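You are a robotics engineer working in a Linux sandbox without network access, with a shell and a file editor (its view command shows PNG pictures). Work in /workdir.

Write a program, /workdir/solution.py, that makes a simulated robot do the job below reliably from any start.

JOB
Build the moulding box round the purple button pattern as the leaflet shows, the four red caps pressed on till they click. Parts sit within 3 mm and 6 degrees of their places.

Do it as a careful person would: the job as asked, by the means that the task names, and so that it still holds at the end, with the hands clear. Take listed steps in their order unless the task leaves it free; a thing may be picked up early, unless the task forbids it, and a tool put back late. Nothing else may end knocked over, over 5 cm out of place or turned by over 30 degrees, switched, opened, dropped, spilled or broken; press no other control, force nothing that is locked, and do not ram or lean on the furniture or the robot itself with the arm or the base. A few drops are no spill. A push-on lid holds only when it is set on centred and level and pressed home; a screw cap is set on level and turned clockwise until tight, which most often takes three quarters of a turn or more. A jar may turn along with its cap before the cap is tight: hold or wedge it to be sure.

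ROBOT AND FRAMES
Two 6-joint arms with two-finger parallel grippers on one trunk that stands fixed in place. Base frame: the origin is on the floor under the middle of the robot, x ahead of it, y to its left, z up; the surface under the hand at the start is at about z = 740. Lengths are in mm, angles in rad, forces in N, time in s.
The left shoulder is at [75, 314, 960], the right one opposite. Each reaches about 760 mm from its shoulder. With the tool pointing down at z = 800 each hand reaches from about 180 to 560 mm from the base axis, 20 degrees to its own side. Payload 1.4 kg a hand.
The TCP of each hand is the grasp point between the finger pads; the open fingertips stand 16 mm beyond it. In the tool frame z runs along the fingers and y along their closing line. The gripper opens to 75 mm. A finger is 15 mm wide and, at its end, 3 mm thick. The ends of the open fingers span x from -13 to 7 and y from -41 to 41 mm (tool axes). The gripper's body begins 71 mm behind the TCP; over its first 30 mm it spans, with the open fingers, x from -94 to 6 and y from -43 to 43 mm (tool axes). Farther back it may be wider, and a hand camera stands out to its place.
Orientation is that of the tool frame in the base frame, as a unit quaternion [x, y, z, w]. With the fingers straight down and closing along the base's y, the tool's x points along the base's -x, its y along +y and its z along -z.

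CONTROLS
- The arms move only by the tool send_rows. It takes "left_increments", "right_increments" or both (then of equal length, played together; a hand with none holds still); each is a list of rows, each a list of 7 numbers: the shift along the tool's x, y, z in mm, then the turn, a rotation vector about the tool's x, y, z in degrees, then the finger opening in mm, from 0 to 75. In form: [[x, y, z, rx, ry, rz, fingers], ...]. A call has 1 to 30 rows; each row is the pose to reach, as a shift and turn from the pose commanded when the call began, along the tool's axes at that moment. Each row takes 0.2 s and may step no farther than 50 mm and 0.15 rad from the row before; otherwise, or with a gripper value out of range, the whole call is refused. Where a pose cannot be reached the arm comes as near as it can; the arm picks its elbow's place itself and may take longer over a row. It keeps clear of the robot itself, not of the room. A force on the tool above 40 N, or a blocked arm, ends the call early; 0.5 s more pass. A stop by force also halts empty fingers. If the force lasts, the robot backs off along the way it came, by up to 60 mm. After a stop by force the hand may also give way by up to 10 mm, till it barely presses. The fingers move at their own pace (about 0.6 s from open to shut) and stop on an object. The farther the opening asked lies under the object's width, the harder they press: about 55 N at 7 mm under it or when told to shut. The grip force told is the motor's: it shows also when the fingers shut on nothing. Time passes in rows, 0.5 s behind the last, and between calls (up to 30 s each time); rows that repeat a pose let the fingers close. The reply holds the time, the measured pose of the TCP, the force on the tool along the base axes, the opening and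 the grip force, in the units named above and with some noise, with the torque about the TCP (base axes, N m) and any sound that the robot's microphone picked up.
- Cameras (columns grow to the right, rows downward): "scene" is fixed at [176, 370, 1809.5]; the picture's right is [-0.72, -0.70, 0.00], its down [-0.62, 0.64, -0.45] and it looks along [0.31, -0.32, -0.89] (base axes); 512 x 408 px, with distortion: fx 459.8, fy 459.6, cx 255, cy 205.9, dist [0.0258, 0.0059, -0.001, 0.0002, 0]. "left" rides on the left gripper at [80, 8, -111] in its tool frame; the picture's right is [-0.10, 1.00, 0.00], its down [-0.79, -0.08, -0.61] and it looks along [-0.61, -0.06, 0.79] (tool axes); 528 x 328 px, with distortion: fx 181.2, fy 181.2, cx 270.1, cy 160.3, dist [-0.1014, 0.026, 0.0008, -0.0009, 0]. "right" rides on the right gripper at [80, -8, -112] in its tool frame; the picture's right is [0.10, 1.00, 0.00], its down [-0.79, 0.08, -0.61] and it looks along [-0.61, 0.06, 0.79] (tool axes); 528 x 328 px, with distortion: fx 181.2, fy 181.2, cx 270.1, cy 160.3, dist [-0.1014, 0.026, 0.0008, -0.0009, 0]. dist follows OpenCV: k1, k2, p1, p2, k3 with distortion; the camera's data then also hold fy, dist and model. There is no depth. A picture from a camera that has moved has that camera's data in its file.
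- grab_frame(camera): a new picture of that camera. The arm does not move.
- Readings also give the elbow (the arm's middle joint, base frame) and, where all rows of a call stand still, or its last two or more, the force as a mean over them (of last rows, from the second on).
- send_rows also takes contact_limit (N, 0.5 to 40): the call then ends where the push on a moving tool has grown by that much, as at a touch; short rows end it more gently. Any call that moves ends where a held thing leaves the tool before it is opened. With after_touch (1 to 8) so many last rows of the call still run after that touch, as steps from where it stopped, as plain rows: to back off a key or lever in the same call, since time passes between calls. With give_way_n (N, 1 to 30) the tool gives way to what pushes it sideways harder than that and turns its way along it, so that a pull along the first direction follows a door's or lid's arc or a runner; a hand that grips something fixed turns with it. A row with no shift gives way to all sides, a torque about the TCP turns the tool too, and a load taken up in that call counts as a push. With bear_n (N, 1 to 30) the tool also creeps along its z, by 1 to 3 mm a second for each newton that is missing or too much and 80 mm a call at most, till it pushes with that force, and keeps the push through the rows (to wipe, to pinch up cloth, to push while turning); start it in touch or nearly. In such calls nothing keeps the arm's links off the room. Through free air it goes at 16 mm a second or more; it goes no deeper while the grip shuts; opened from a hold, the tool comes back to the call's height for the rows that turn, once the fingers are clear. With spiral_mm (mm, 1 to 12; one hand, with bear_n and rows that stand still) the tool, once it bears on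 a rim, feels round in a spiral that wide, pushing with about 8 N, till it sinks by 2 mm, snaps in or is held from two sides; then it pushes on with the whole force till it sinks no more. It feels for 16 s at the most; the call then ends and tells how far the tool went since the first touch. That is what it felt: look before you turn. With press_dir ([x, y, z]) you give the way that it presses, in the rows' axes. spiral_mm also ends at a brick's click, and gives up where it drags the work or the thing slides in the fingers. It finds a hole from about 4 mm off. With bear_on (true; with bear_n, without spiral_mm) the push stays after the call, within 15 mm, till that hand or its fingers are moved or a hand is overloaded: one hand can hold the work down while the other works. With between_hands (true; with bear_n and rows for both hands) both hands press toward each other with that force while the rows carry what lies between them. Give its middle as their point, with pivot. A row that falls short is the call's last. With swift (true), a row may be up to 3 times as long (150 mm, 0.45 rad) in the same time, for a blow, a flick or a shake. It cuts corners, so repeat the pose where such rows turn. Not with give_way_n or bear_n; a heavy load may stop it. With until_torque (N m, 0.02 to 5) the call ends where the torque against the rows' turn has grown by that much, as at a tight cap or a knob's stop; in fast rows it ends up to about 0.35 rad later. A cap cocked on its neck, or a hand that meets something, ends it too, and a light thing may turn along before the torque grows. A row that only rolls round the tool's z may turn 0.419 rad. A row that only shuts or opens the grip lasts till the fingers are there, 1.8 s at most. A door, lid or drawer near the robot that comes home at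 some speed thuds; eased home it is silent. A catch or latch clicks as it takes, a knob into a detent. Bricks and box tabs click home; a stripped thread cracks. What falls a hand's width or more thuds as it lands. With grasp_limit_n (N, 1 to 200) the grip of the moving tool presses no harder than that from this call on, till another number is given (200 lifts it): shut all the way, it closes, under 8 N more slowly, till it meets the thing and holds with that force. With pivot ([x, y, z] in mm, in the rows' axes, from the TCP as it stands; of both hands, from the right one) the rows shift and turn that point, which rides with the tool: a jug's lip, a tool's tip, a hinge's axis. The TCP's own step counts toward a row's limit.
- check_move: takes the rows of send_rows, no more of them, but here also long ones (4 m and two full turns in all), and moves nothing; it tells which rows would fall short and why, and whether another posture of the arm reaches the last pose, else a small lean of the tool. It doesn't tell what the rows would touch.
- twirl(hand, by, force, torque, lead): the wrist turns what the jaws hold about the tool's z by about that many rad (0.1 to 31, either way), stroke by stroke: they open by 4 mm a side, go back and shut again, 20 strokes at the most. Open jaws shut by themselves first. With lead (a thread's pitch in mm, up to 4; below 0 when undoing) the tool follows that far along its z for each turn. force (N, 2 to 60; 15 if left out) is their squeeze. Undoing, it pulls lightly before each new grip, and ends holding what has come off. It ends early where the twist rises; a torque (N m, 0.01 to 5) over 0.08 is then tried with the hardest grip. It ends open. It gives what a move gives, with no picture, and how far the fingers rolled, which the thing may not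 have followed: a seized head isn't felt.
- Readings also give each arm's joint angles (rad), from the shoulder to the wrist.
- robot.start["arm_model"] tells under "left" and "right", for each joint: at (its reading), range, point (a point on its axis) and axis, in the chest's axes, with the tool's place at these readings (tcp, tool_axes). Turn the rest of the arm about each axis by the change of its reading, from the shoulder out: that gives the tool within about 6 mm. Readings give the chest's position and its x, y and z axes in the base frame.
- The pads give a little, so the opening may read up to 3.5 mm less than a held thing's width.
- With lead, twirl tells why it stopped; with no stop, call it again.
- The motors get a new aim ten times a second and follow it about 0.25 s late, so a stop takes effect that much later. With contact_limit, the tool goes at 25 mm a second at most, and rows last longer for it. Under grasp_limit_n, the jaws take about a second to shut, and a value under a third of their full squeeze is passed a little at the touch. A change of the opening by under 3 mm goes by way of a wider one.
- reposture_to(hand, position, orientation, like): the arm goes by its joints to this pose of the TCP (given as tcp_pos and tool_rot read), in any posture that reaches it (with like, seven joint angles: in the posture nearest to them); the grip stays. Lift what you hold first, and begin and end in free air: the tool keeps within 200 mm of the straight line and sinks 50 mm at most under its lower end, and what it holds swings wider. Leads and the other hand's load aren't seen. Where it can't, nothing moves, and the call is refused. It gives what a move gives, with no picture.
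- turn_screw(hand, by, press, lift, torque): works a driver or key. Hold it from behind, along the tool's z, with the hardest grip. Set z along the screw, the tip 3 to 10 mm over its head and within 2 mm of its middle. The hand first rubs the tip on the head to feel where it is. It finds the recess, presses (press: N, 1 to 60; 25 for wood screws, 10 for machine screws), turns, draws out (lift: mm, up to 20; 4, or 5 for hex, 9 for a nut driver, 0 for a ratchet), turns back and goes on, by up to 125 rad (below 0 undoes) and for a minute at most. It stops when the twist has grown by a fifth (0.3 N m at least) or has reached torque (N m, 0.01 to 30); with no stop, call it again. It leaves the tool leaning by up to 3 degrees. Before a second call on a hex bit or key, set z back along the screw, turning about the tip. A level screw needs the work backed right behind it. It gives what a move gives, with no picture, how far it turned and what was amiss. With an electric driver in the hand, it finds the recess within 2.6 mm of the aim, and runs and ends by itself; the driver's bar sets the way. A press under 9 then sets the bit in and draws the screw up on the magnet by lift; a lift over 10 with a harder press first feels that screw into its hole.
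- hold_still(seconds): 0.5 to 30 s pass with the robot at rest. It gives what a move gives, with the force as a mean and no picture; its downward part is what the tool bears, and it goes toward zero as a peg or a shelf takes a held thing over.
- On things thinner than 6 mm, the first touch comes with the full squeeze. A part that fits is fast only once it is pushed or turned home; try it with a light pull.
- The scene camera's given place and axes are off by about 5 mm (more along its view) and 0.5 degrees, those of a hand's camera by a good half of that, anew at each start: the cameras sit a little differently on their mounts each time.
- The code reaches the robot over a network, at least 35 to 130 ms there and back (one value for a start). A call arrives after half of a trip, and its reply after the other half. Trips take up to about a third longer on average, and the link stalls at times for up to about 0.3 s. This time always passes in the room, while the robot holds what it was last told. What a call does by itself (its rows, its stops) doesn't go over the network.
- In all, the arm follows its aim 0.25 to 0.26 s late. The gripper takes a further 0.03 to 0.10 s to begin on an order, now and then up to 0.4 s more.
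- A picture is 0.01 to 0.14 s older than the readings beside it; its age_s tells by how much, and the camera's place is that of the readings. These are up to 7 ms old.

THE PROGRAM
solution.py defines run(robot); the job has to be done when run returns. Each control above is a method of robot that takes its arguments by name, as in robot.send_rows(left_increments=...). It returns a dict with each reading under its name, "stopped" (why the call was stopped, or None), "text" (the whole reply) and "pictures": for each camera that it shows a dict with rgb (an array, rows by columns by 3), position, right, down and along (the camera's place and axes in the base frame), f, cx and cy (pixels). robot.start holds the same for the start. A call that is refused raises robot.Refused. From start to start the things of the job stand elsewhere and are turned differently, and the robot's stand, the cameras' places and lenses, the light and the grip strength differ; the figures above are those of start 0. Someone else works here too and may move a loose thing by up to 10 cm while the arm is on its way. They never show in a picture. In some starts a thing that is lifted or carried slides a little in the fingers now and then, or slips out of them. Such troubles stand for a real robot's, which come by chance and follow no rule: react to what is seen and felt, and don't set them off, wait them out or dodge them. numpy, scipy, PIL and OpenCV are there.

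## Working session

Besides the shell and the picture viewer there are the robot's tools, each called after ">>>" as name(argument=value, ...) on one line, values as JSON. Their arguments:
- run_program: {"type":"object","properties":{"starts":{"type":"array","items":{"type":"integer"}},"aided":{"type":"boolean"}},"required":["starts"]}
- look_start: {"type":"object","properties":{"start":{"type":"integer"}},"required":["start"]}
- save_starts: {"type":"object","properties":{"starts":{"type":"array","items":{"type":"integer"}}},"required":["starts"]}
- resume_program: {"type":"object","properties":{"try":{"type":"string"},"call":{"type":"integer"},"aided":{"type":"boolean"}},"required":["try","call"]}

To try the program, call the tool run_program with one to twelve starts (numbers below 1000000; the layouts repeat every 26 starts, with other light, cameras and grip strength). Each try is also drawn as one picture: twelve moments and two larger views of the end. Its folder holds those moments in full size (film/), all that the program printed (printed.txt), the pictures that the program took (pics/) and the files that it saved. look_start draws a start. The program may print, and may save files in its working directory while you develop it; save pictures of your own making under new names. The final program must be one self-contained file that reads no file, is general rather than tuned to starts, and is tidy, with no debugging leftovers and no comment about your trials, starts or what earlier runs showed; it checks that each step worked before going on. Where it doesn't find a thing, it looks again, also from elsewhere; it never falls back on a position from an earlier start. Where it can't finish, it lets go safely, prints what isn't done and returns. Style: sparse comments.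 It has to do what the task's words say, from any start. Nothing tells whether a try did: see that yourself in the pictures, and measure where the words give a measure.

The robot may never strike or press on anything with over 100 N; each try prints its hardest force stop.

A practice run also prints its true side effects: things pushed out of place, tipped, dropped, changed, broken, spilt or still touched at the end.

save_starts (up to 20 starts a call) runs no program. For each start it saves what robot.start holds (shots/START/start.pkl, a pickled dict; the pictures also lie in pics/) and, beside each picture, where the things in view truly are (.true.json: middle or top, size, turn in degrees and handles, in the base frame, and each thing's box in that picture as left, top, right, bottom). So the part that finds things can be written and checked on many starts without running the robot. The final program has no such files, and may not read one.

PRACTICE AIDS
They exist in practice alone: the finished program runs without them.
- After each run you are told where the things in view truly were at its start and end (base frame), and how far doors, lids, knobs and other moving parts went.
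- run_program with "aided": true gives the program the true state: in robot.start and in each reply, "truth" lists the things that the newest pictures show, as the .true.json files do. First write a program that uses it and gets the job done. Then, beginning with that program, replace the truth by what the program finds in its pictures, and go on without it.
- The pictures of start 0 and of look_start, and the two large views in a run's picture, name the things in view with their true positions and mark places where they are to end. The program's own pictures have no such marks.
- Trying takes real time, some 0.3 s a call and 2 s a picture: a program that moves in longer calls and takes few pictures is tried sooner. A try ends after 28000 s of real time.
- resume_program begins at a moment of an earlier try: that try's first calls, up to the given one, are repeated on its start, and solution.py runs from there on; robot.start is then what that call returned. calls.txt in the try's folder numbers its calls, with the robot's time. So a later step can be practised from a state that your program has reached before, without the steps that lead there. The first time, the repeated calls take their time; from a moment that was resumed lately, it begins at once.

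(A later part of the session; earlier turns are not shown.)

>>> run_program(starts=[529,530,531,532,533,534,535,536,537,538])

```text
start 529: the program ran to its end; ended at 727 s after 548 calls; force stops 0; side effects: none; picture: runs/048_start529/film.png
truly, at the start (base frame, mm): purple button pattern middle [411.0, -294.0, 758.0], turned 154.0 degrees; green locating cone middle [580.0, 125.0, 759.0], turned 144.0 degrees; notched mould wall middle [595.0, 225.0, 773.0], turned -90.0 degrees; short mould wall middle [475.0, 225.0, 773.0], turned -90.0 degrees; green locating cone middle [462.0, -356.0, 759.0], turned 2.0 degrees; notched mould wall middle [655.0, 225.0, 773.0], turned -90.0 degrees; short mould wall middle [535.0, 225.0, 773.0], turned -90.0 degrees; grey sprue bridge middle [658.0, -357.0, 756.0], turned -175.0 degrees; yellow sprue pin middle [651.0, -191.0, 784.0], turned -64.0 degrees; red post cap middle [570.0, -252.0, 756.0], turned -55.0 degrees; red post cap middle [509.0, -382.0, 756.0], turned 144.0 degrees; red post cap middle [561.0, -201.0, 756.0], turned 161.0 degrees; red post cap middle [575.0, -353.0, 756.0], turned 169.0 degrees
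truly, at the end (base frame, mm): purple button pattern middle [565.0, -20.0, 773.0], turned -90.0 degrees; notched mould wall middle [617.0, -19.0, 793.0], turned -90.0 degrees; short mould wall middle [565.0, -87.0, 793.0], turned 0.0 degrees; green locating cone middle [565.0, -73.0, 779.0], turned -13.0 degrees; notched mould wall middle [513.0, -19.0, 793.0], turned -90.0 degrees; short mould wall middle [565.0, 49.0, 793.0], turned 0.0 degrees; grey sprue bridge middle [565.0, -19.0, 815.0], turned -90.0 degrees; yellow sprue pin middle [565.0, -20.0, 815.0], turned -30.0 degrees; red post cap middle [513.0, 49.0, 824.0], turned -85.0 degrees; red post cap middle [513.0, -87.0, 824.0], turned -1.0 degrees; red post cap middle [617.0, -88.0, 824.0], turned -147.0 degrees; red post cap middle [617.0, 48.0, 824.0], turned 136.0 degrees
The moulding box is built.

start 530: the program ran to its end; ended at 816 s after 572 calls; force stops 0; side effects: none; picture: runs/048_start530/film.png
truly, at the start (base frame, mm): purple button pattern middle [336.0, 285.0, 758.0], turned -177.0 degrees; green locating cone middle [399.0, 84.0, 759.0], turned -99.0 degrees; notched mould wall middle [545.0, 375.0, 773.0], turned -90.0 degrees; short mould wall middle [425.0, 375.0, 773.0], turned -90.0 degrees; green locating cone middle [324.0, 207.0, 759.0], turned -88.0 degrees; notched mould wall middle [605.0, 375.0, 773.0], turned -90.0 degrees; short mould wall middle [485.0, 375.0, 773.0], turned -90.0 degrees; grey sprue bridge middle [629.0, -212.0, 759.0], turned 106.0 degrees; yellow sprue pin middle [362.0, -45.0, 784.0], turned -145.0 degrees; red post cap middle [306.0, 162.0, 752.0], turned -151.0 degrees; red post cap middle [308.0, 69.0, 753.0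], turned -85.0 degrees; red post cap middle [498.0, -6.0, 756.0], turned -13.0 degrees; red post cap middle [466.0, -104.0, 756.0], turned -156.0 degrees; slotted mould base middle [515.0, 130.0, 786.0], turned -90.0 degrees; mould work board middle [580.0, 130.0, 757.0], turned -90.0 degrees
truly, at the end (base frame, mm): purple button pattern middle [515.0, 130.0, 773.0], turned -90.0 degrees; green locating cone middle [515.0, 76.0, 779.0], turned 130.0 degrees; notched mould wall middle [567.0, 129.0, 793.0], turned 90.0 degrees; short mould wall middle [515.0, 198.0, 793.0], turned 180.0 degrees; green locating cone middle [515.0, 184.0, 779.0], turned -13.0 degrees; notched mould wall middle [463.0, 129.0, 793.0], turned -90.0 degrees; short mould wall middle [515.0, 62.0, 793.0], turned -180.0 degrees; grey sprue bridge middle [514.0, 130.0, 816.0], turned 90.0 degrees; yellow sprue pin middle [515.0, 130.0, 815.0], turned 93.0 degrees; red post cap middle [463.0, 198.0, 824.0], turned 75.0 degrees; red post cap middle [567.0, 198.0, 824.0], turned 69.0 degrees; red post cap middle [463.0, 62.0, 824.0], turned -68.0 degrees; red post cap middle [567.0, 62.0, 824.0], turned -116.0 degrees
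The moulding box is built.

start 531: the program ran to its end; ended at 805 s after 566 calls; force stops 0; side effects: none; picture: runs/048_start531/film.png
truly, at the start (base frame, mm): purple button pattern middle [315.0, -20.0, 758.0], turned -90.0 degrees; green locating cone middle [253.0, -147.0, 750.0], turned -173.0 degrees; notched mould wall middle [495.0, 225.0, 773.0], turned -90.0 degrees; short mould wall middle [375.0, 225.0, 773.0], turned -90.0 degrees; green locating cone middle [456.0, -215.0, 759.0], turned -134.0 degrees; notched mould wall middle [555.0, 225.0, 773.0], turned -90.0 degrees; short mould wall middle [435.0, 225.0, 773.0], turned -90.0 degrees; grey sprue bridge middle [498.0, -339.0, 757.0], turned 6.0 degrees; yellow sprue pin middle [344.0, -384.0, 784.0], turned -14.0 degrees; red post cap middle [563.0, -188.0, 756.0], turned -64.0 degrees; red post cap middle [390.0, -369.0, 756.0], turned -171.0 degrees; red post cap middle [298.0, -158.0, 756.0], turned -75.0 degrees; red post cap middle [569.0, -329.0, 756.0], turned 80.0 degrees; slotted mould base middle [465.0, -20.0, 786.0], turned -90.0 degrees; mould work board middle [530.0, -20.0, 757.0], turned -90.0 degrees; mould leaflet middle [694.0, -20.0, 882.0], turned -90.0 degrees
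truly, at the end (base frame, mm): purple button pattern middle [465.0, -20.0, 773.0], turned -90.0 degrees; green locating cone middle [465.0, -74.0, 779.0], turned 106.0 degrees; notched mould wall middle [517.0, -20.0, 793.0], turned -90.0 degrees; short mould wall middle [465.0, -88.0, 793.0], turned 0.0 degrees; green locating cone middle [465.0, 34.0, 779.0], turned -7.0 degrees; notched mould wall middle [413.0, -20.0, 793.0], turned 90.0 degrees; short mould wall middle [464.0, 48.0, 793.0], turned 180.0 degrees; grey sprue bridge middle [465.0, -20.0, 815.0], turned 90.0 degrees; yellow sprue pin middle [465.0, -20.0, 815.0], turned 35.0 degrees; red post cap middle [413.0, -88.0, 824.0], turned 119.0 degrees; red post cap middle [517.0, -88.0, 824.0], turned 133.0 degrees; red post cap middle [517.0, 48.0, 824.0], turned -7.0 degrees; red post cap middle [413.0, 48.0, 824.0], turned 126.0 degrees
The moulding box is built.

start 532: the program ran to its end; ended at 796 s after 563 calls; force stops 0; side effects: none; picture: runs/048_start532/film.png
truly, at the start (base frame, mm): purple button pattern middle [407.0, 87.0, 758.0], turned 61.0 degrees; green locating cone middle [453.0, -59.0, 759.0], turned -56.0 degrees; notched mould wall middle [595.0, 325.0, 773.0], turned -90.0 degrees; short mould wall middle [475.0, 325.0, 773.0], turned -90.0 degrees; green locating cone middle [480.0, -187.0, 759.0], turned -169.0 degrees; notched mould wall middle [655.0, 325.0, 773.0], turned -90.0 degrees; short mould wall middle [535.0, 325.0, 773.0], turned -90.0 degrees; grey sprue bridge middle [696.0, -244.0, 757.0], turned 7.0 degrees; yellow sprue pin middle [374.0, -144.0, 757.0], turned -75.0 degrees; red post cap middle [376.0, -59.0,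 756.0], turned -70.0 degrees; red post cap middle [582.0, -324.0, 747.0], turned -51.0 degrees; red post cap middle [663.0, -74.0, 756.0], turned -104.0 degrees; red post cap middle [556.0, -226.0, 756.0], turned 72.0 degrees
truly, at the end (base frame, mm): purple button pattern middle [565.0, 80.0, 773.0], turned -90.0 degrees; notched mould wall middle [617.0, 79.0, 793.0], turned -90.0 degrees; short mould wall middle [565.0, 12.0, 793.0], turned 0.0 degrees; notched mould wall middle [513.0, 79.0, 793.0], turned -90.0 degrees; short mould wall middle [565.0, 148.0, 793.0], turned -180.0 degrees; grey sprue bridge middle [566.0, 79.0, 815.0], turned -90.0 degrees; yellow sprue pin middle [565.0, 79.0, 816.0], turned -33.0 degrees; red post cap middle [617.0, 148.0, 824.0], turned 26.0 degrees; red post cap middle [513.0, 148.0, 824.0], turned -24.0 degrees; red post cap middle [513.0, 12.0, 824.0], turned -113.0 degrees; red post cap middle [617.0, 12.0, 824.0], turned 39.0 degrees
The moulding box is built.

start 533: the program ran to its end; ended at 855 s after 645 calls; force stops 0; side effects: none; picture: runs/048_start533/film.png
truly, at the start (base frame, mm): purple button pattern middle [365.0, 57.0, 758.0], turned -73.0 degrees; green locating cone middle [298.0, -78.0, 750.0], turned -178.0 degrees; notched mould wall middle [545.0, 175.0, 773.0], turned -90.0 degrees; short mould wall middle [425.0, 175.0, 773.0], turned -90.0 degrees; green locating cone middle [447.0, -213.0, 759.0], turned -102.0 degrees; notched mould wall middle [605.0, 175.0, 773.0], turned -90.0 degrees; short mould wall middle [485.0, 175.0, 773.0], turned -90.0 degrees; grey sprue bridge middle [621.0, -392.0, 759.0], turned 150.0 degrees; yellow sprue pin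 middle [537.0, -231.0, 784.0], turned -46.0 degrees; red post cap middle [319.0, -174.0, 756.0], turned -62.0 degrees; red post cap middle [477.0, -343.0, 756.0], turned -55.0 degrees; red post cap middle [481.0, -287.0, 756.0], turned 59.0 degrees; red post cap middle [364.0, -435.0, 756.0], turned 82.0 degrees
truly, at the end (base frame, mm): purple button pattern middle [515.0, -69.0, 773.0], turned -90.0 degrees; green locating cone middle [515.0, -123.0, 779.0], turned -44.0 degrees; notched mould wall middle [567.0, -69.0, 793.0], turned -90.0 degrees; short mould wall middle [515.0, -137.0, 793.0], turned 180.0 degrees; green locating cone middle [515.0, -15.0, 779.0], turned -54.0 degrees; notched mould wall middle [463.0, -70.0, 793.0], turned -90.0 degrees; short mould wall middle [515.0, -1.0, 793.0], turned 0.0 degrees; grey sprue bridge middle [514.0, -70.0, 815.0], turned 90.0 degrees; yellow sprue pin middle [515.0, -69.0, 815.0], turned -171.0 degrees; red post cap middle [463.0, -137.0, 824.0], turned 84.0 degrees; red post cap middle [567.0, -1.0, 824.0], turned -111.0 degrees; red post cap middle [567.0, -137.0, 824.0], turned -21.0 degrees; red post cap middle [463.0, -1.0, 824.0], turned -60.0 degrees
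The moulding box is built.

start 534: the program ran to its end; ended at 1259 s after 814 calls; force stops 0; side effects: none; picture: runs/048_start534/film.png
truly, at the start (base frame, mm): purple button pattern middle [345.0, 46.0, 758.0], turned -148.0 degrees; green locating cone middle [406.0, 246.0, 759.0], turned -97.0 degrees; notched mould wall middle [545.0, 175.0, 773.0], turned -90.0 degrees; short mould wall middle [425.0, 175.0, 773.0], turned -90.0 degrees; green locating cone middle [400.0, -208.0, 759.0], turned -65.0 degrees; notched mould wall middle [605.0, 175.0, 773.0], turned -90.0 degrees; short mould wall middle [485.0, 175.0, 773.0], turned -90.0 degrees; grey sprue bridge middle [605.0, -387.0, 757.0], turned 178.0 degrees; yellow sprue pin middle [329.0, -390.0, 784.0], turned -58.0 degrees; red post cap middle [310.0, -152.0, 754.0], turned 153.0 degrees; red post cap middle [322.0, -308.0, 756.0], turned -13.0 degrees; red post cap middle [399.0, -247.0, 756.0], turned 95.0 degrees; red post cap middle [399.0, -446.0, 753.0], turned -138.0 degrees; slotted mould base middle [515.0, -70.0, 786.0], turned -90.0 degrees; mould work board middle [580.0, -70.0, 757.0], turned -90.0 degrees; mould leaflet middle [744.0, -70.0, 882.0], turned -90.0 degrees
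truly, at the end (base frame, mm): purple button pattern middle [514.0, -70.0, 773.0], turned -90.0 degrees; notched mould wall middle [462.0, -70.0, 793.0], turned 90.0 degrees; short mould wall middle [514.0, -138.0, 793.0], turned -180.0 degrees; notched mould wall middle [566.0, -69.0, 793.0], turned -90.0 degrees; short mould wall middle [514.0, -2.0, 793.0], turned 0.0 degrees; grey sprue bridge middle [513.0, -70.0, 815.0], turned -90.0 degrees; yellow sprue pin middle [513.0, -69.0, 815.0], turned 72.0 degrees; red post cap middle [566.0, -2.0, 824.0], turned -75.0 degrees; red post cap middle [462.0, -138.0, 824.0], turned -3.0 degrees; red post cap middle [462.0, -2.0, 824.0], turned 67.0 degrees; red post cap middle [566.0, -138.0, 824.0], turned -22.0 degrees
The moulding box is built.

start 535: the program ran to its end; ended at 851 s after 582 calls; force stops 0; side effects: none; picture: runs/048_start535/film.png
truly, at the start (base frame, mm): purple button pattern middle [286.0, 188.0, 758.0], turned -63.0 degrees; green locating cone middle [313.0, 39.0, 759.0], turned 147.0 degrees; notched mould wall middle [495.0, 275.0, 773.0], turned -90.0 degrees; short mould wall middle [375.0, 275.0, 773.0], turned -90.0 degrees; green locating cone middle [407.0, 165.0, 759.0], turned -157.0 degrees; notched mould wall middle [555.0, 275.0, 773.0], turned -90.0 degrees; short mould wall middle [435.0, 275.0, 773.0], turned -90.0 degrees; grey sprue bridge middle [295.0, -83.0, 759.0], turned 155.0 degrees; yellow sprue pin middle [520.0, -291.0, 784.0], turned -96.0 degrees; red post cap middle [413.0, -116.0, 756.0], turned -172.0 degrees; red post cap middle [468.0, -286.0, 756.0], turned 177.0 degrees; red post cap middle [441.0, -234.0, 756.0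], turned 18.0 degrees; red post cap middle [481.0, -346.0, 753.0], turned -22.0 degrees
truly, at the end (base frame, mm): purple button pattern middle [465.0, 30.0, 773.0], turned -90.0 degrees; green locating cone middle [465.0, -24.0, 779.0], turned -88.0 degrees; notched mould wall middle [517.0, 30.0, 793.0], turned 90.0 degrees; short mould wall middle [465.0, 98.0, 793.0], turned -180.0 degrees; green locating cone middle [465.0, 84.0, 779.0], turned -62.0 degrees; notched mould wall middle [413.0, 30.0, 793.0], turned 90.0 degrees; short mould wall middle [464.0, -38.0, 793.0], turned 180.0 degrees; grey sprue bridge middle [464.0, 30.0, 815.0], turned -90.0 degrees; yellow sprue pin middle [465.0, 30.0, 816.0], turned -148.0 degrees; red post cap middle [517.0, 98.0, 824.0], turned 80.0 degrees; red post cap middle [413.0, -38.0, 824.0], turned -176.0 degrees; red post cap middle [413.0, 98.0, 824.0], turned 153.0 degrees; red post cap middle [517.0, -38.0, 824.0], turned 91.0 degrees
The moulding box is built.

start 536: the program ran to its end; ended at 808 s after 574 calls; force stops 0; side effects: none; picture: runs/048_start536/film.png
truly, at the start (base frame, mm): purple button pattern middle [385.0, 44.0, 758.0], turned -80.0 degrees; green locating cone middle [402.0, 338.0, 759.0], turned -7.0 degrees; notched mould wall middle [595.0, 325.0, 773.0], turned -90.0 degrees; short mould wall middle [475.0, 325.0, 773.0], turned -90.0 degrees; green locating cone middle [368.0, 285.0, 759.0], turned -82.0 degrees; notched mould wall middle [655.0, 325.0, 773.0], turned -90.0 degrees; short mould wall middle [535.0, 325.0, 773.0], turned -90.0 degrees; grey sprue bridge middle [647.0, -180.0, 759.0], turned 75.0 degrees; red post cap middle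 [439.0, -211.0, 756.0], turned 9.0 degrees; red post cap middle [609.0, -324.0, 747.0], turned 107.0 degrees; red post cap middle [545.0, -131.0, 756.0], turned -11.0 degrees; red post cap middle [444.0, 134.0, 756.0], turned 22.0 degrees
truly, at the end (base frame, mm): purple button pattern middle [565.0, 80.0, 773.0], turned -90.0 degrees; green locating cone middle [565.0, 26.0, 779.0], turned -150.0 degrees; notched mould wall middle [617.0, 80.0, 793.0], turned -90.0 degrees; short mould wall middle [566.0, 12.0, 793.0], turned -180.0 degrees; green locating cone middle [565.0, 133.0, 779.0], turned 77.0 degrees; notched mould wall middle [513.0, 80.0, 793.0], turned -90.0 degrees; short mould wall middle [564.0, 148.0, 793.0], turned -180.0 degrees; grey sprue bridge middle [564.0, 81.0, 815.0], turned 90.0 degrees; yellow sprue pin middle [564.0, 80.0, 815.0], turned -91.0 degrees; red post cap middle [513.0, 148.0, 824.0], turned 67.0 degrees; red post cap middle [617.0, 12.0, 824.0], turned 72.0 degrees; red post cap middle [513.0, 12.0, 824.0], turned 45.0 degrees; red post cap middle [617.0, 148.0, 824.0], turned 97.0 degrees
The moulding box is built.

start 537: the program ran to its end; ended at 714 s after 530 calls; force stops 0; side effects: none; picture: runs/048_start537/film.png
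truly, at the start (base frame, mm): purple button pattern middle [412.0, 265.0, 758.0], turned -83.0 degrees; green locating cone middle [621.0, 205.0, 759.0], turned 150.0 degrees; notched mould wall middle [595.0, 325.0, 773.0], turned -90.0 degrees; short mould wall middle [475.0, 325.0, 773.0], turned -90.0 degrees; green locating cone middle [423.0, 97.0, 759.0], turned -60.0 degrees; notched mould wall middle [655.0, 325.0, 773.0], turned -90.0 degrees; short mould wall middle [535.0, 325.0, 773.0], turned -90.0 degrees; grey sprue bridge middle [522.0, -174.0, 759.0], turned 91.0 degrees; yellow sprue pin middle [373.0, -41.0, 784.0], turned -113.0 degrees; red post cap middle [407.0, -160.0, 756.0], turned -105.0 degrees; red post cap middle [574.0, -286.0, 756.0], turned -58.0 degrees; red post cap middle [607.0, -57.0, 756.0], turned -177.0 degrees; red post cap middle [645.0, -163.0, 756.0], turned -114.0 degrees; slotted mould base middle [565.0, 80.0, 786.0], turned -90.0 degrees; mould work board middle [630.0, 80.0, 757.0], turned -90.0 degrees
truly, at the end (base frame, mm): purple button pattern middle [565.0, 81.0, 773.0], turned -89.0 degrees; notched mould wall middle [617.0, 81.0, 793.0], turned -90.0 degrees; short mould wall middle [565.0, 13.0, 793.0], turned -180.0 degrees; green locating cone middle [565.0, 134.0, 779.0], turned -48.0 degrees; notched mould wall middle [514.0, 80.0, 793.0], turned -90.0 degrees; short mould wall middle [566.0, 149.0, 793.0], turned -180.0 degrees; grey sprue bridge middle [565.0, 80.0, 816.0], turned 90.0 degrees; yellow sprue pin middle [565.0, 80.0, 815.0], turned -174.0 degrees; red post cap middle [617.0, 149.0, 824.0], turned -79.0 degrees; red post cap middle [617.0, 13.0, 824.0], turned -7.0 degrees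; red post cap middle [513.0, 12.0, 824.0], turned 156.0 degrees; red post cap middle [513.0, 148.0, 824.0], turned -100.0 degrees
The moulding box is built.

start 538: the program ran to its end; ended at 1156 s after 792 calls; force stops 0; side effects: none; picture: runs/048_start538/film.png
truly, at the start (base frame, mm): purple button pattern middle [452.0, 155.0, 758.0], turned 18.0 degrees; green locating cone middle [512.0, 245.0, 759.0], turned -9.0 degrees; notched mould wall middle [645.0, 175.0, 773.0], turned -90.0 degrees; short mould wall middle [525.0, 175.0, 773.0], turned -90.0 degrees; green locating cone middle [504.0, -63.0, 759.0], turned -115.0 degrees; notched mould wall middle [705.0, 175.0, 773.0], turned -90.0 degrees; short mould wall middle [585.0, 175.0, 773.0], turned -90.0 degrees; grey sprue bridge middle [703.0, -460.0, 755.0], turned 21.0 degrees; yellow sprue pin middle [492.0, -310.0, 784.0], turned 57.0 degrees; red post cap middle [551.0, -378.0, 756.0], turned 6.0 degrees; red post cap middle [537.0, -212.0, 756.0], turned -167.0 degrees; red post cap middle [702.0, -318.0, 756.0], turned -40.0 degrees; red post cap middle [409.0, -245.0, 753.0], turned 8.0 degrees
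truly, at the end (base frame, mm): purple button pattern middle [616.0, -70.0, 773.0], turned -90.0 degrees; notched mould wall middle [667.0, -70.0, 793.0], turned -90.0 degrees; short mould wall middle [615.0, -138.0, 793.0], turned 180.0 degrees; notched mould wall middle [563.0, -70.0, 793.0], turned -90.0 degrees; short mould wall middle [615.0, -2.0, 793.0], turned 0.0 degrees; grey sprue bridge middle [616.0, -70.0, 816.0], turned -90.0 degrees; yellow sprue pin middle [616.0, -69.0, 815.0], turned 172.0 degrees; red post cap middle [667.0, -2.0, 824.0], turned -42.0 degrees; red post cap middle [667.0, -138.0, 824.0], turned 110.0 degrees; red post cap middle [563.0, -1.0, 824.0], turned -47.0 degrees; red post cap middle [563.0, -137.0, 824.0], turned -109.0 degrees
The moulding box is built.
```

```bash
cd /workdir && md5sum solution.py w/solution_048.py && wc solution.py && ls runs | tail -15 && cat w/m2.py && for s in 529 530 531 532 533 534 535 536 537 538; do echo "== $s"; cat runs/048_start$s/printed.txt; ls runs/048_start$s; done
```

```text
446109fbcaf656c76d5c8c71e885582b  solution.py
446109fbcaf656c76d5c8c71e885582b  w/solution_048.py
  2523  16341 134295 solution.py
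046_start298
046_start304
047_start295
047_start301
047_start309
048_start529
048_start530
048_start531
048_start532
048_start533
048_start534
048_start535
048_start536
048_start537
048_start538
import sys,glob,cv2,numpy as np
run,t0,t1,step=sys.argv[1],float(sys.argv[2]),float(sys.argv[3]),int(sys.argv[4])
calls=[l.split() for l in open(f'/workdir/runs/{run}/calls.txt')]
g=[(int(c[0]),float(c[1])) for c in calls if c[3]=='grab_frame']
P=sorted(glob.glob(f'/workdir/runs/{run}/pics/*.png')+glob.glob(f'/workdir/runs/{run}/pics/*.jpg'))

P=sorted(P,key=lambda p:int(p.split('/')[-1].split('_')[0]))[3:]
ims=[]
for (n,t),p in zip(g,P):
    if t0<=t<=t1:
        im=cv2.imread(p)[:240,150:390][::-1,::-1].copy(); cv2.putText(im,f'{n} {t:.0f}s {p.split("_")[-1][0]}',(2,14),0,0.5,(0,255,255),2); ims.append(im)
ims=ims[::step][:15]
while len(ims)%5: ims.append(0*ims[0])
cv2.imwrite('/workdir/w/a.png',np.vstack([np.hstack(ims[i:i+5]) for i in range(0,len(ims),5)]))
== 529
The moulding box is built.
calls.txt
film
film.png
pics
printed.txt
solution.py
== 530
The moulding box is built.
calls.txt
film
film.png
pics
printed.txt
solution.py
== 531
The moulding box is built.
calls.txt
film
film.png
pics
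printed.txt
solution.py
== 532
The moulding box is built.
calls.txt
film
film.png
pics
printed.txt
solution.py
== 533
The moulding box is built.
calls.txt
film
film.png
pics
printed.txt
solution.py
== 534
The moulding box is built.
calls.txt
film
film.png
pics
printed.txt
solution.py
== 535
The moulding box is built.
calls.txt
film
film.png
pics
printed.txt
solution.py
== 536
The moulding box is built.
calls.txt
film
film.png
pics
printed.txt
solution.py
== 537
The moulding box is built.
calls.txt
film
film.png
pics
printed.txt
solution.py
== 538
The moulding box is built.
calls.txt
film
film.png
pics
printed.txt
solution.py
```

View /workdir/runs/048_start534/film.png

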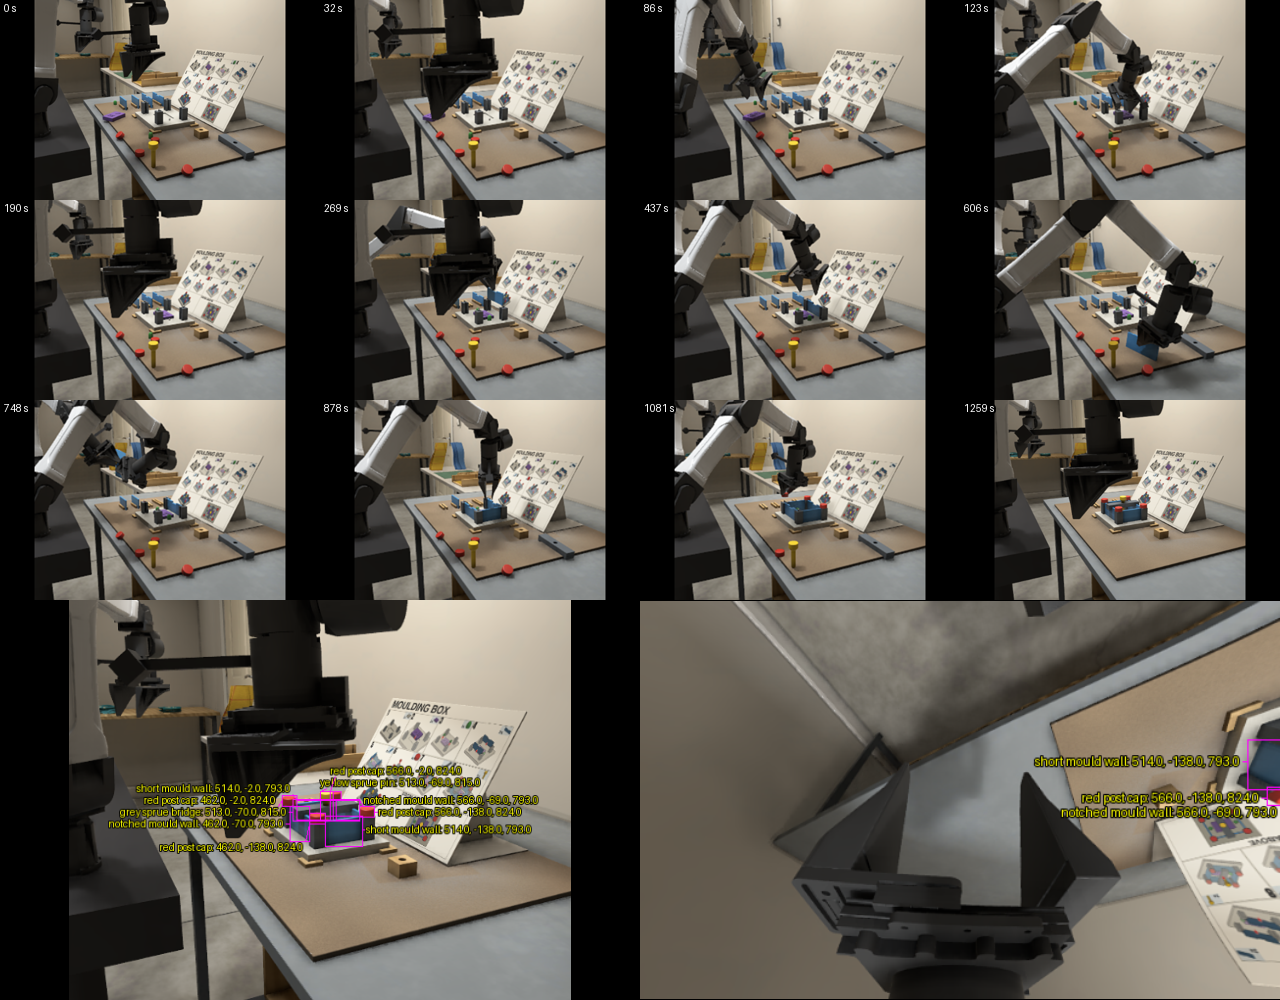

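View /workdir/runs/048_start538/film.png

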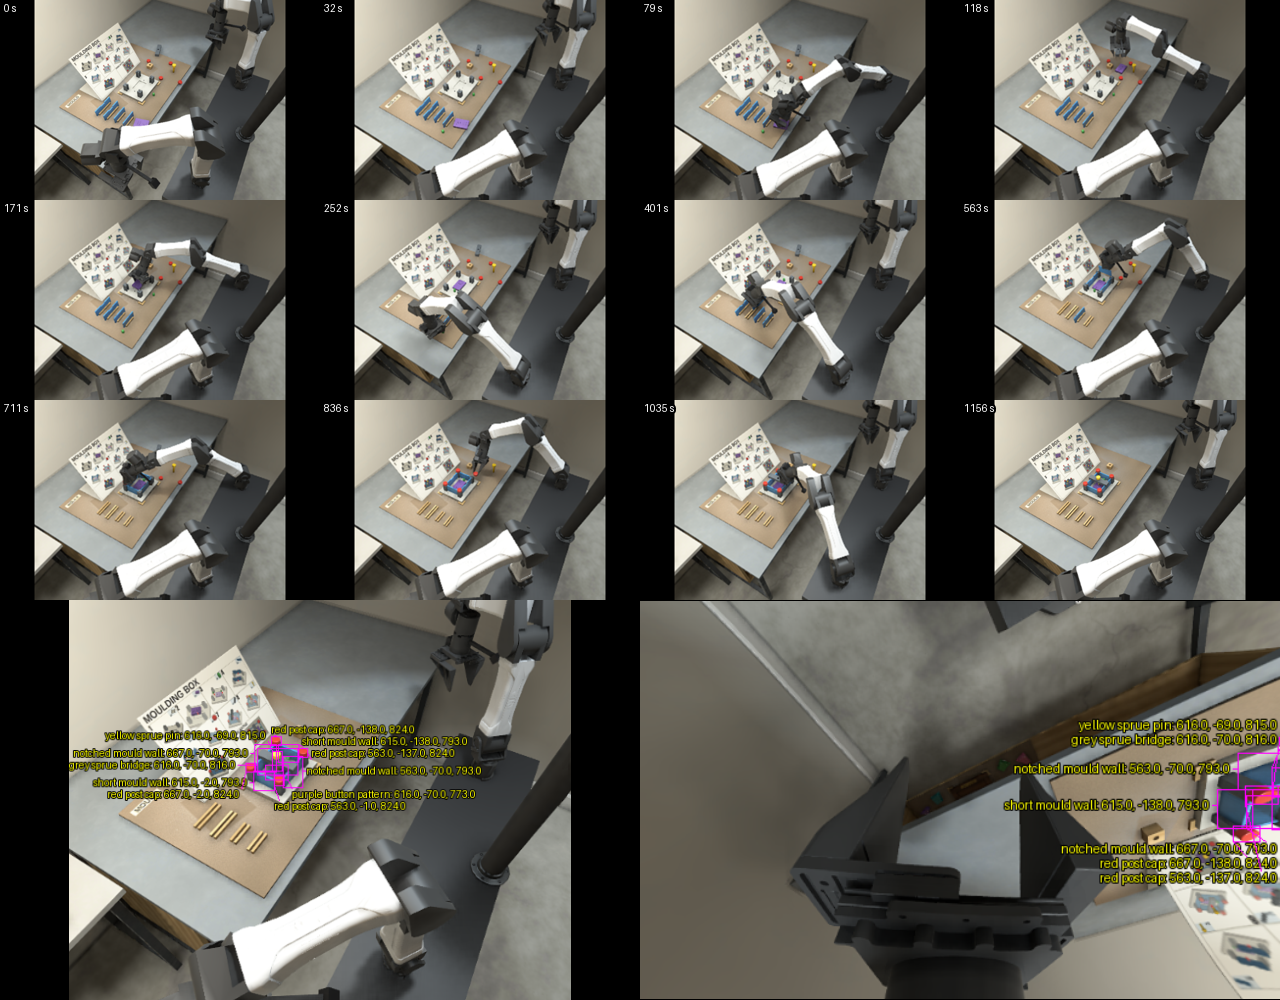

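```bash
cd /workdir && head -30 runs/048_start534/calls.txt; for s in 529 530 531 532 533 534 535 536 537 538; do echo "== $s $(tail -1 runs/048_start$s/calls.txt | cut -c1-100)"; grep -i -c -E "thud|slip|left the|click" runs/048_start$s/calls.txt; done; ls w; ls w/src_048
```

```text
1 2.6 s send_rows
2 3.4 s reposture_to
3 6.0 s send_rows
4 6.7 s reposture_to
5 6.8 s grab_frame
6 14.1 s send_rows
7 15.1 s reposture_to
8 15.2 s grab_frame
9 18.8 s send_rows
10 19.5 s reposture_to
11 19.6 s grab_frame
12 22.4 s send_rows
13 23.2 s reposture_to
14 23.2 s grab_frame
15 26.0 s send_rows
16 26.8 s reposture_to
17 26.8 s grab_frame
18 30.9 s send_rows
19 31.7 s reposture_to
20 32.5 s reposture_to
21 37.3 s send_rows
22 38.0 s reposture_to
23 38.1 s grab_frame
24 41.9 s send_rows
25 42.7 s reposture_to
26 42.7 s grab_frame
27 46.0 s send_rows
28 46.8 s reposture_to
29 46.8 s grab_frame
30 49.7 s send_rows
== 529 548 727.1 s reposture_to
0
== 530 572 816.1 s reposture_to
0
== 531 566 804.7 s reposture_to
0
== 532 563 795.7 s reposture_to
0
== 533 645 855.1 s reposture_to
0
== 534 814 1259.5 s reposture_to
0
== 535 582 851.0 s reposture_to
0
== 536 574 807.8 s reposture_to
0
== 537 530 713.8 s reposture_to
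0
== 538 792 1155.9 s reposture_to
0
a.png
a0.png
a1.py
a13.png
a2.py
a3.py
b.png
ba.py
build.sh
c1.py
cases
cloud.npy
cmp.py
d1.py
d2.py
d3.py
d4.py
d5.py
d6.py
d7.py
dev.py
dims.py
dims2.py
e1.py
e10.py
e11.py
e12.py
e13.py
e14.py
e15.py
e16.py
e17.py
e18.py
e19.py
e2.py
e20.py
e21.py
e22.py
e23.py
e24.py
e3.py
e4.py
e5.py
e6.py
e7.py
e8.py
e9.py
ed.py
ed1.py
ed2.py
ends.py
f1.py
f2.py
f3.py
f4.py
final.sh
fit0.py
fric.py
g1.py
g2.py
g3.py
g4.py
gs.py
gs2.py
gs3.py
gs4.py
j1.py
keys.pkl
kicks.npy
l.txt
l1.py
l2.py
lag.pkl
layouts.pkl
lint.py
located.pkl
m0.png
m1.png
m1.py
m2.png
m2.py
mk.py
models0.py
mont.py
o1
o1.py
o1.txt
o2
o2.txt
o_045_start290_0.txt
o_045_start290_1.txt
o_045_start298_0.txt
o_045_start298_1.txt
old
p1.py
p2.py
p3.py
p4.py
p5.py
p6.py
p7.py
p_a.txt
p_b.txt
par.pkl
pf.py
pk.py
plot.py
q1.py
r.sh
reach.py
rl.py
rl2.py
s.sh
s1.py
s2.py
s3.py
s4.py
s5.py
s6.py
sl.py
solution_031.py
solution_043.py
solution_048.py
src_014
src_017
src_019
src_021
src_023
src_029
src_031
src_034
src_035
src_037
src_039
src_043
src_048
src_e1
stats.pkl
sub.py
t.py
t1.py
t2.py
t3.py
t4.py
t5.py
t6.py
t7.py
ts.py
v.py
v2.py
v3.py
v4.py
v5.py
x.sh
1_geom.py
2_shapes.py
3_kit.py
4_vision.py
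5_bench.py
6_arm.py
7_cell.py
8_plan.py
9_job.py
x_log.py
```

```bash
cd /workdir && python3 - <<'E'
calls=[l.split() for l in open('runs/048_start534/calls.txt')]
import glob
g=[(int(c[0]),float(c[1])) for c in calls if c[3]=='grab_frame']
P=sorted(glob.glob('runs/048_start534/pics/*.png')+glob.glob('runs/048_start534/pics/*.jpg'),key=lambda p:int(p.split('/')[-1].split('_')[0]))[3:]
print(len(g),len(P))
print([(n,round(t),p.split('/')[-1]) for (n,t),p in zip(g,P) if 230<t<760])
E
python3 w/m2.py 048_start534 230 700 6; cp w/a.png w/b.png
```

```text
200 200
[(158, 233, '185_right.png'), (165, 251, '193_left.png'), (168, 255, '197_left.png'), (172, 258, '201_left.png'), (174, 260, '203_left.png'), (177, 267, '206_left.png'), (179, 268, '208_left.png'), (184, 272, '214_left.png'), (186, 273, '216_left.png'), (190, 278, '220_left.png'), (193, 281, '223_left.png'), (197, 285, '228_left.png'), (200, 293, '231_left.png'), (207, 319, '239_right.png'), (210, 324, '242_right.png'), (217, 345, '250_left.png'), (222, 352, '256_left.png'), (235, 379, '270_right.png'), (238, 383, '273_right.png'), (245, 404, '281_left.png'), (249, 409, '285_left.png'), (262, 437, '300_right.png'), (265, 441, '303_right.png'), (272, 462, '311_left.png'), (276, 467, '315_left.png'), (289, 494, '329_right.png'), (292, 498, '332_right.png'), (299, 520, '340_left.png'), (304, 526, '345_left.png'), (317, 553, '359_right.png'), (320, 557, '362_right.png'), (324, 570, '366_right.png'), (329, 576, '372_right.png'), (336, 586, '379_right.png'), (340, 589, '383_right.png'), (342, 591, '385_right.png'), (345, 600, '388_right.png'), (346, 600, '389_right.png'), (349, 602, '392_right.png'), (354, 608, '398_right.png'), (358, 617, '402_right.png'), (361, 623, '405_right.png'), (367, 641, '412_left.png'), (372,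 646, '417_left.png'), (376, 650, '421_left.png'), (378, 652, '423_left.png'), (381, 658, '426_left.png'), (383, 659, '428_left.png'), (388, 663, '433_left.png'), (393, 667, '438_left.png'), (397, 672, '442_left.png'), (400, 675, '446_left.png'), (404, 679, '450_left.png'), (412, 706, '458_right.png'), (417, 711, '464_right.png'), (421, 715, '468_right.png'), (423, 717, '470_right.png'), (428, 731, '475_right.png'), (433, 742, '480_left.png'), (437, 746, '484_left.png'), (439, 748, '487_left.png')]
```

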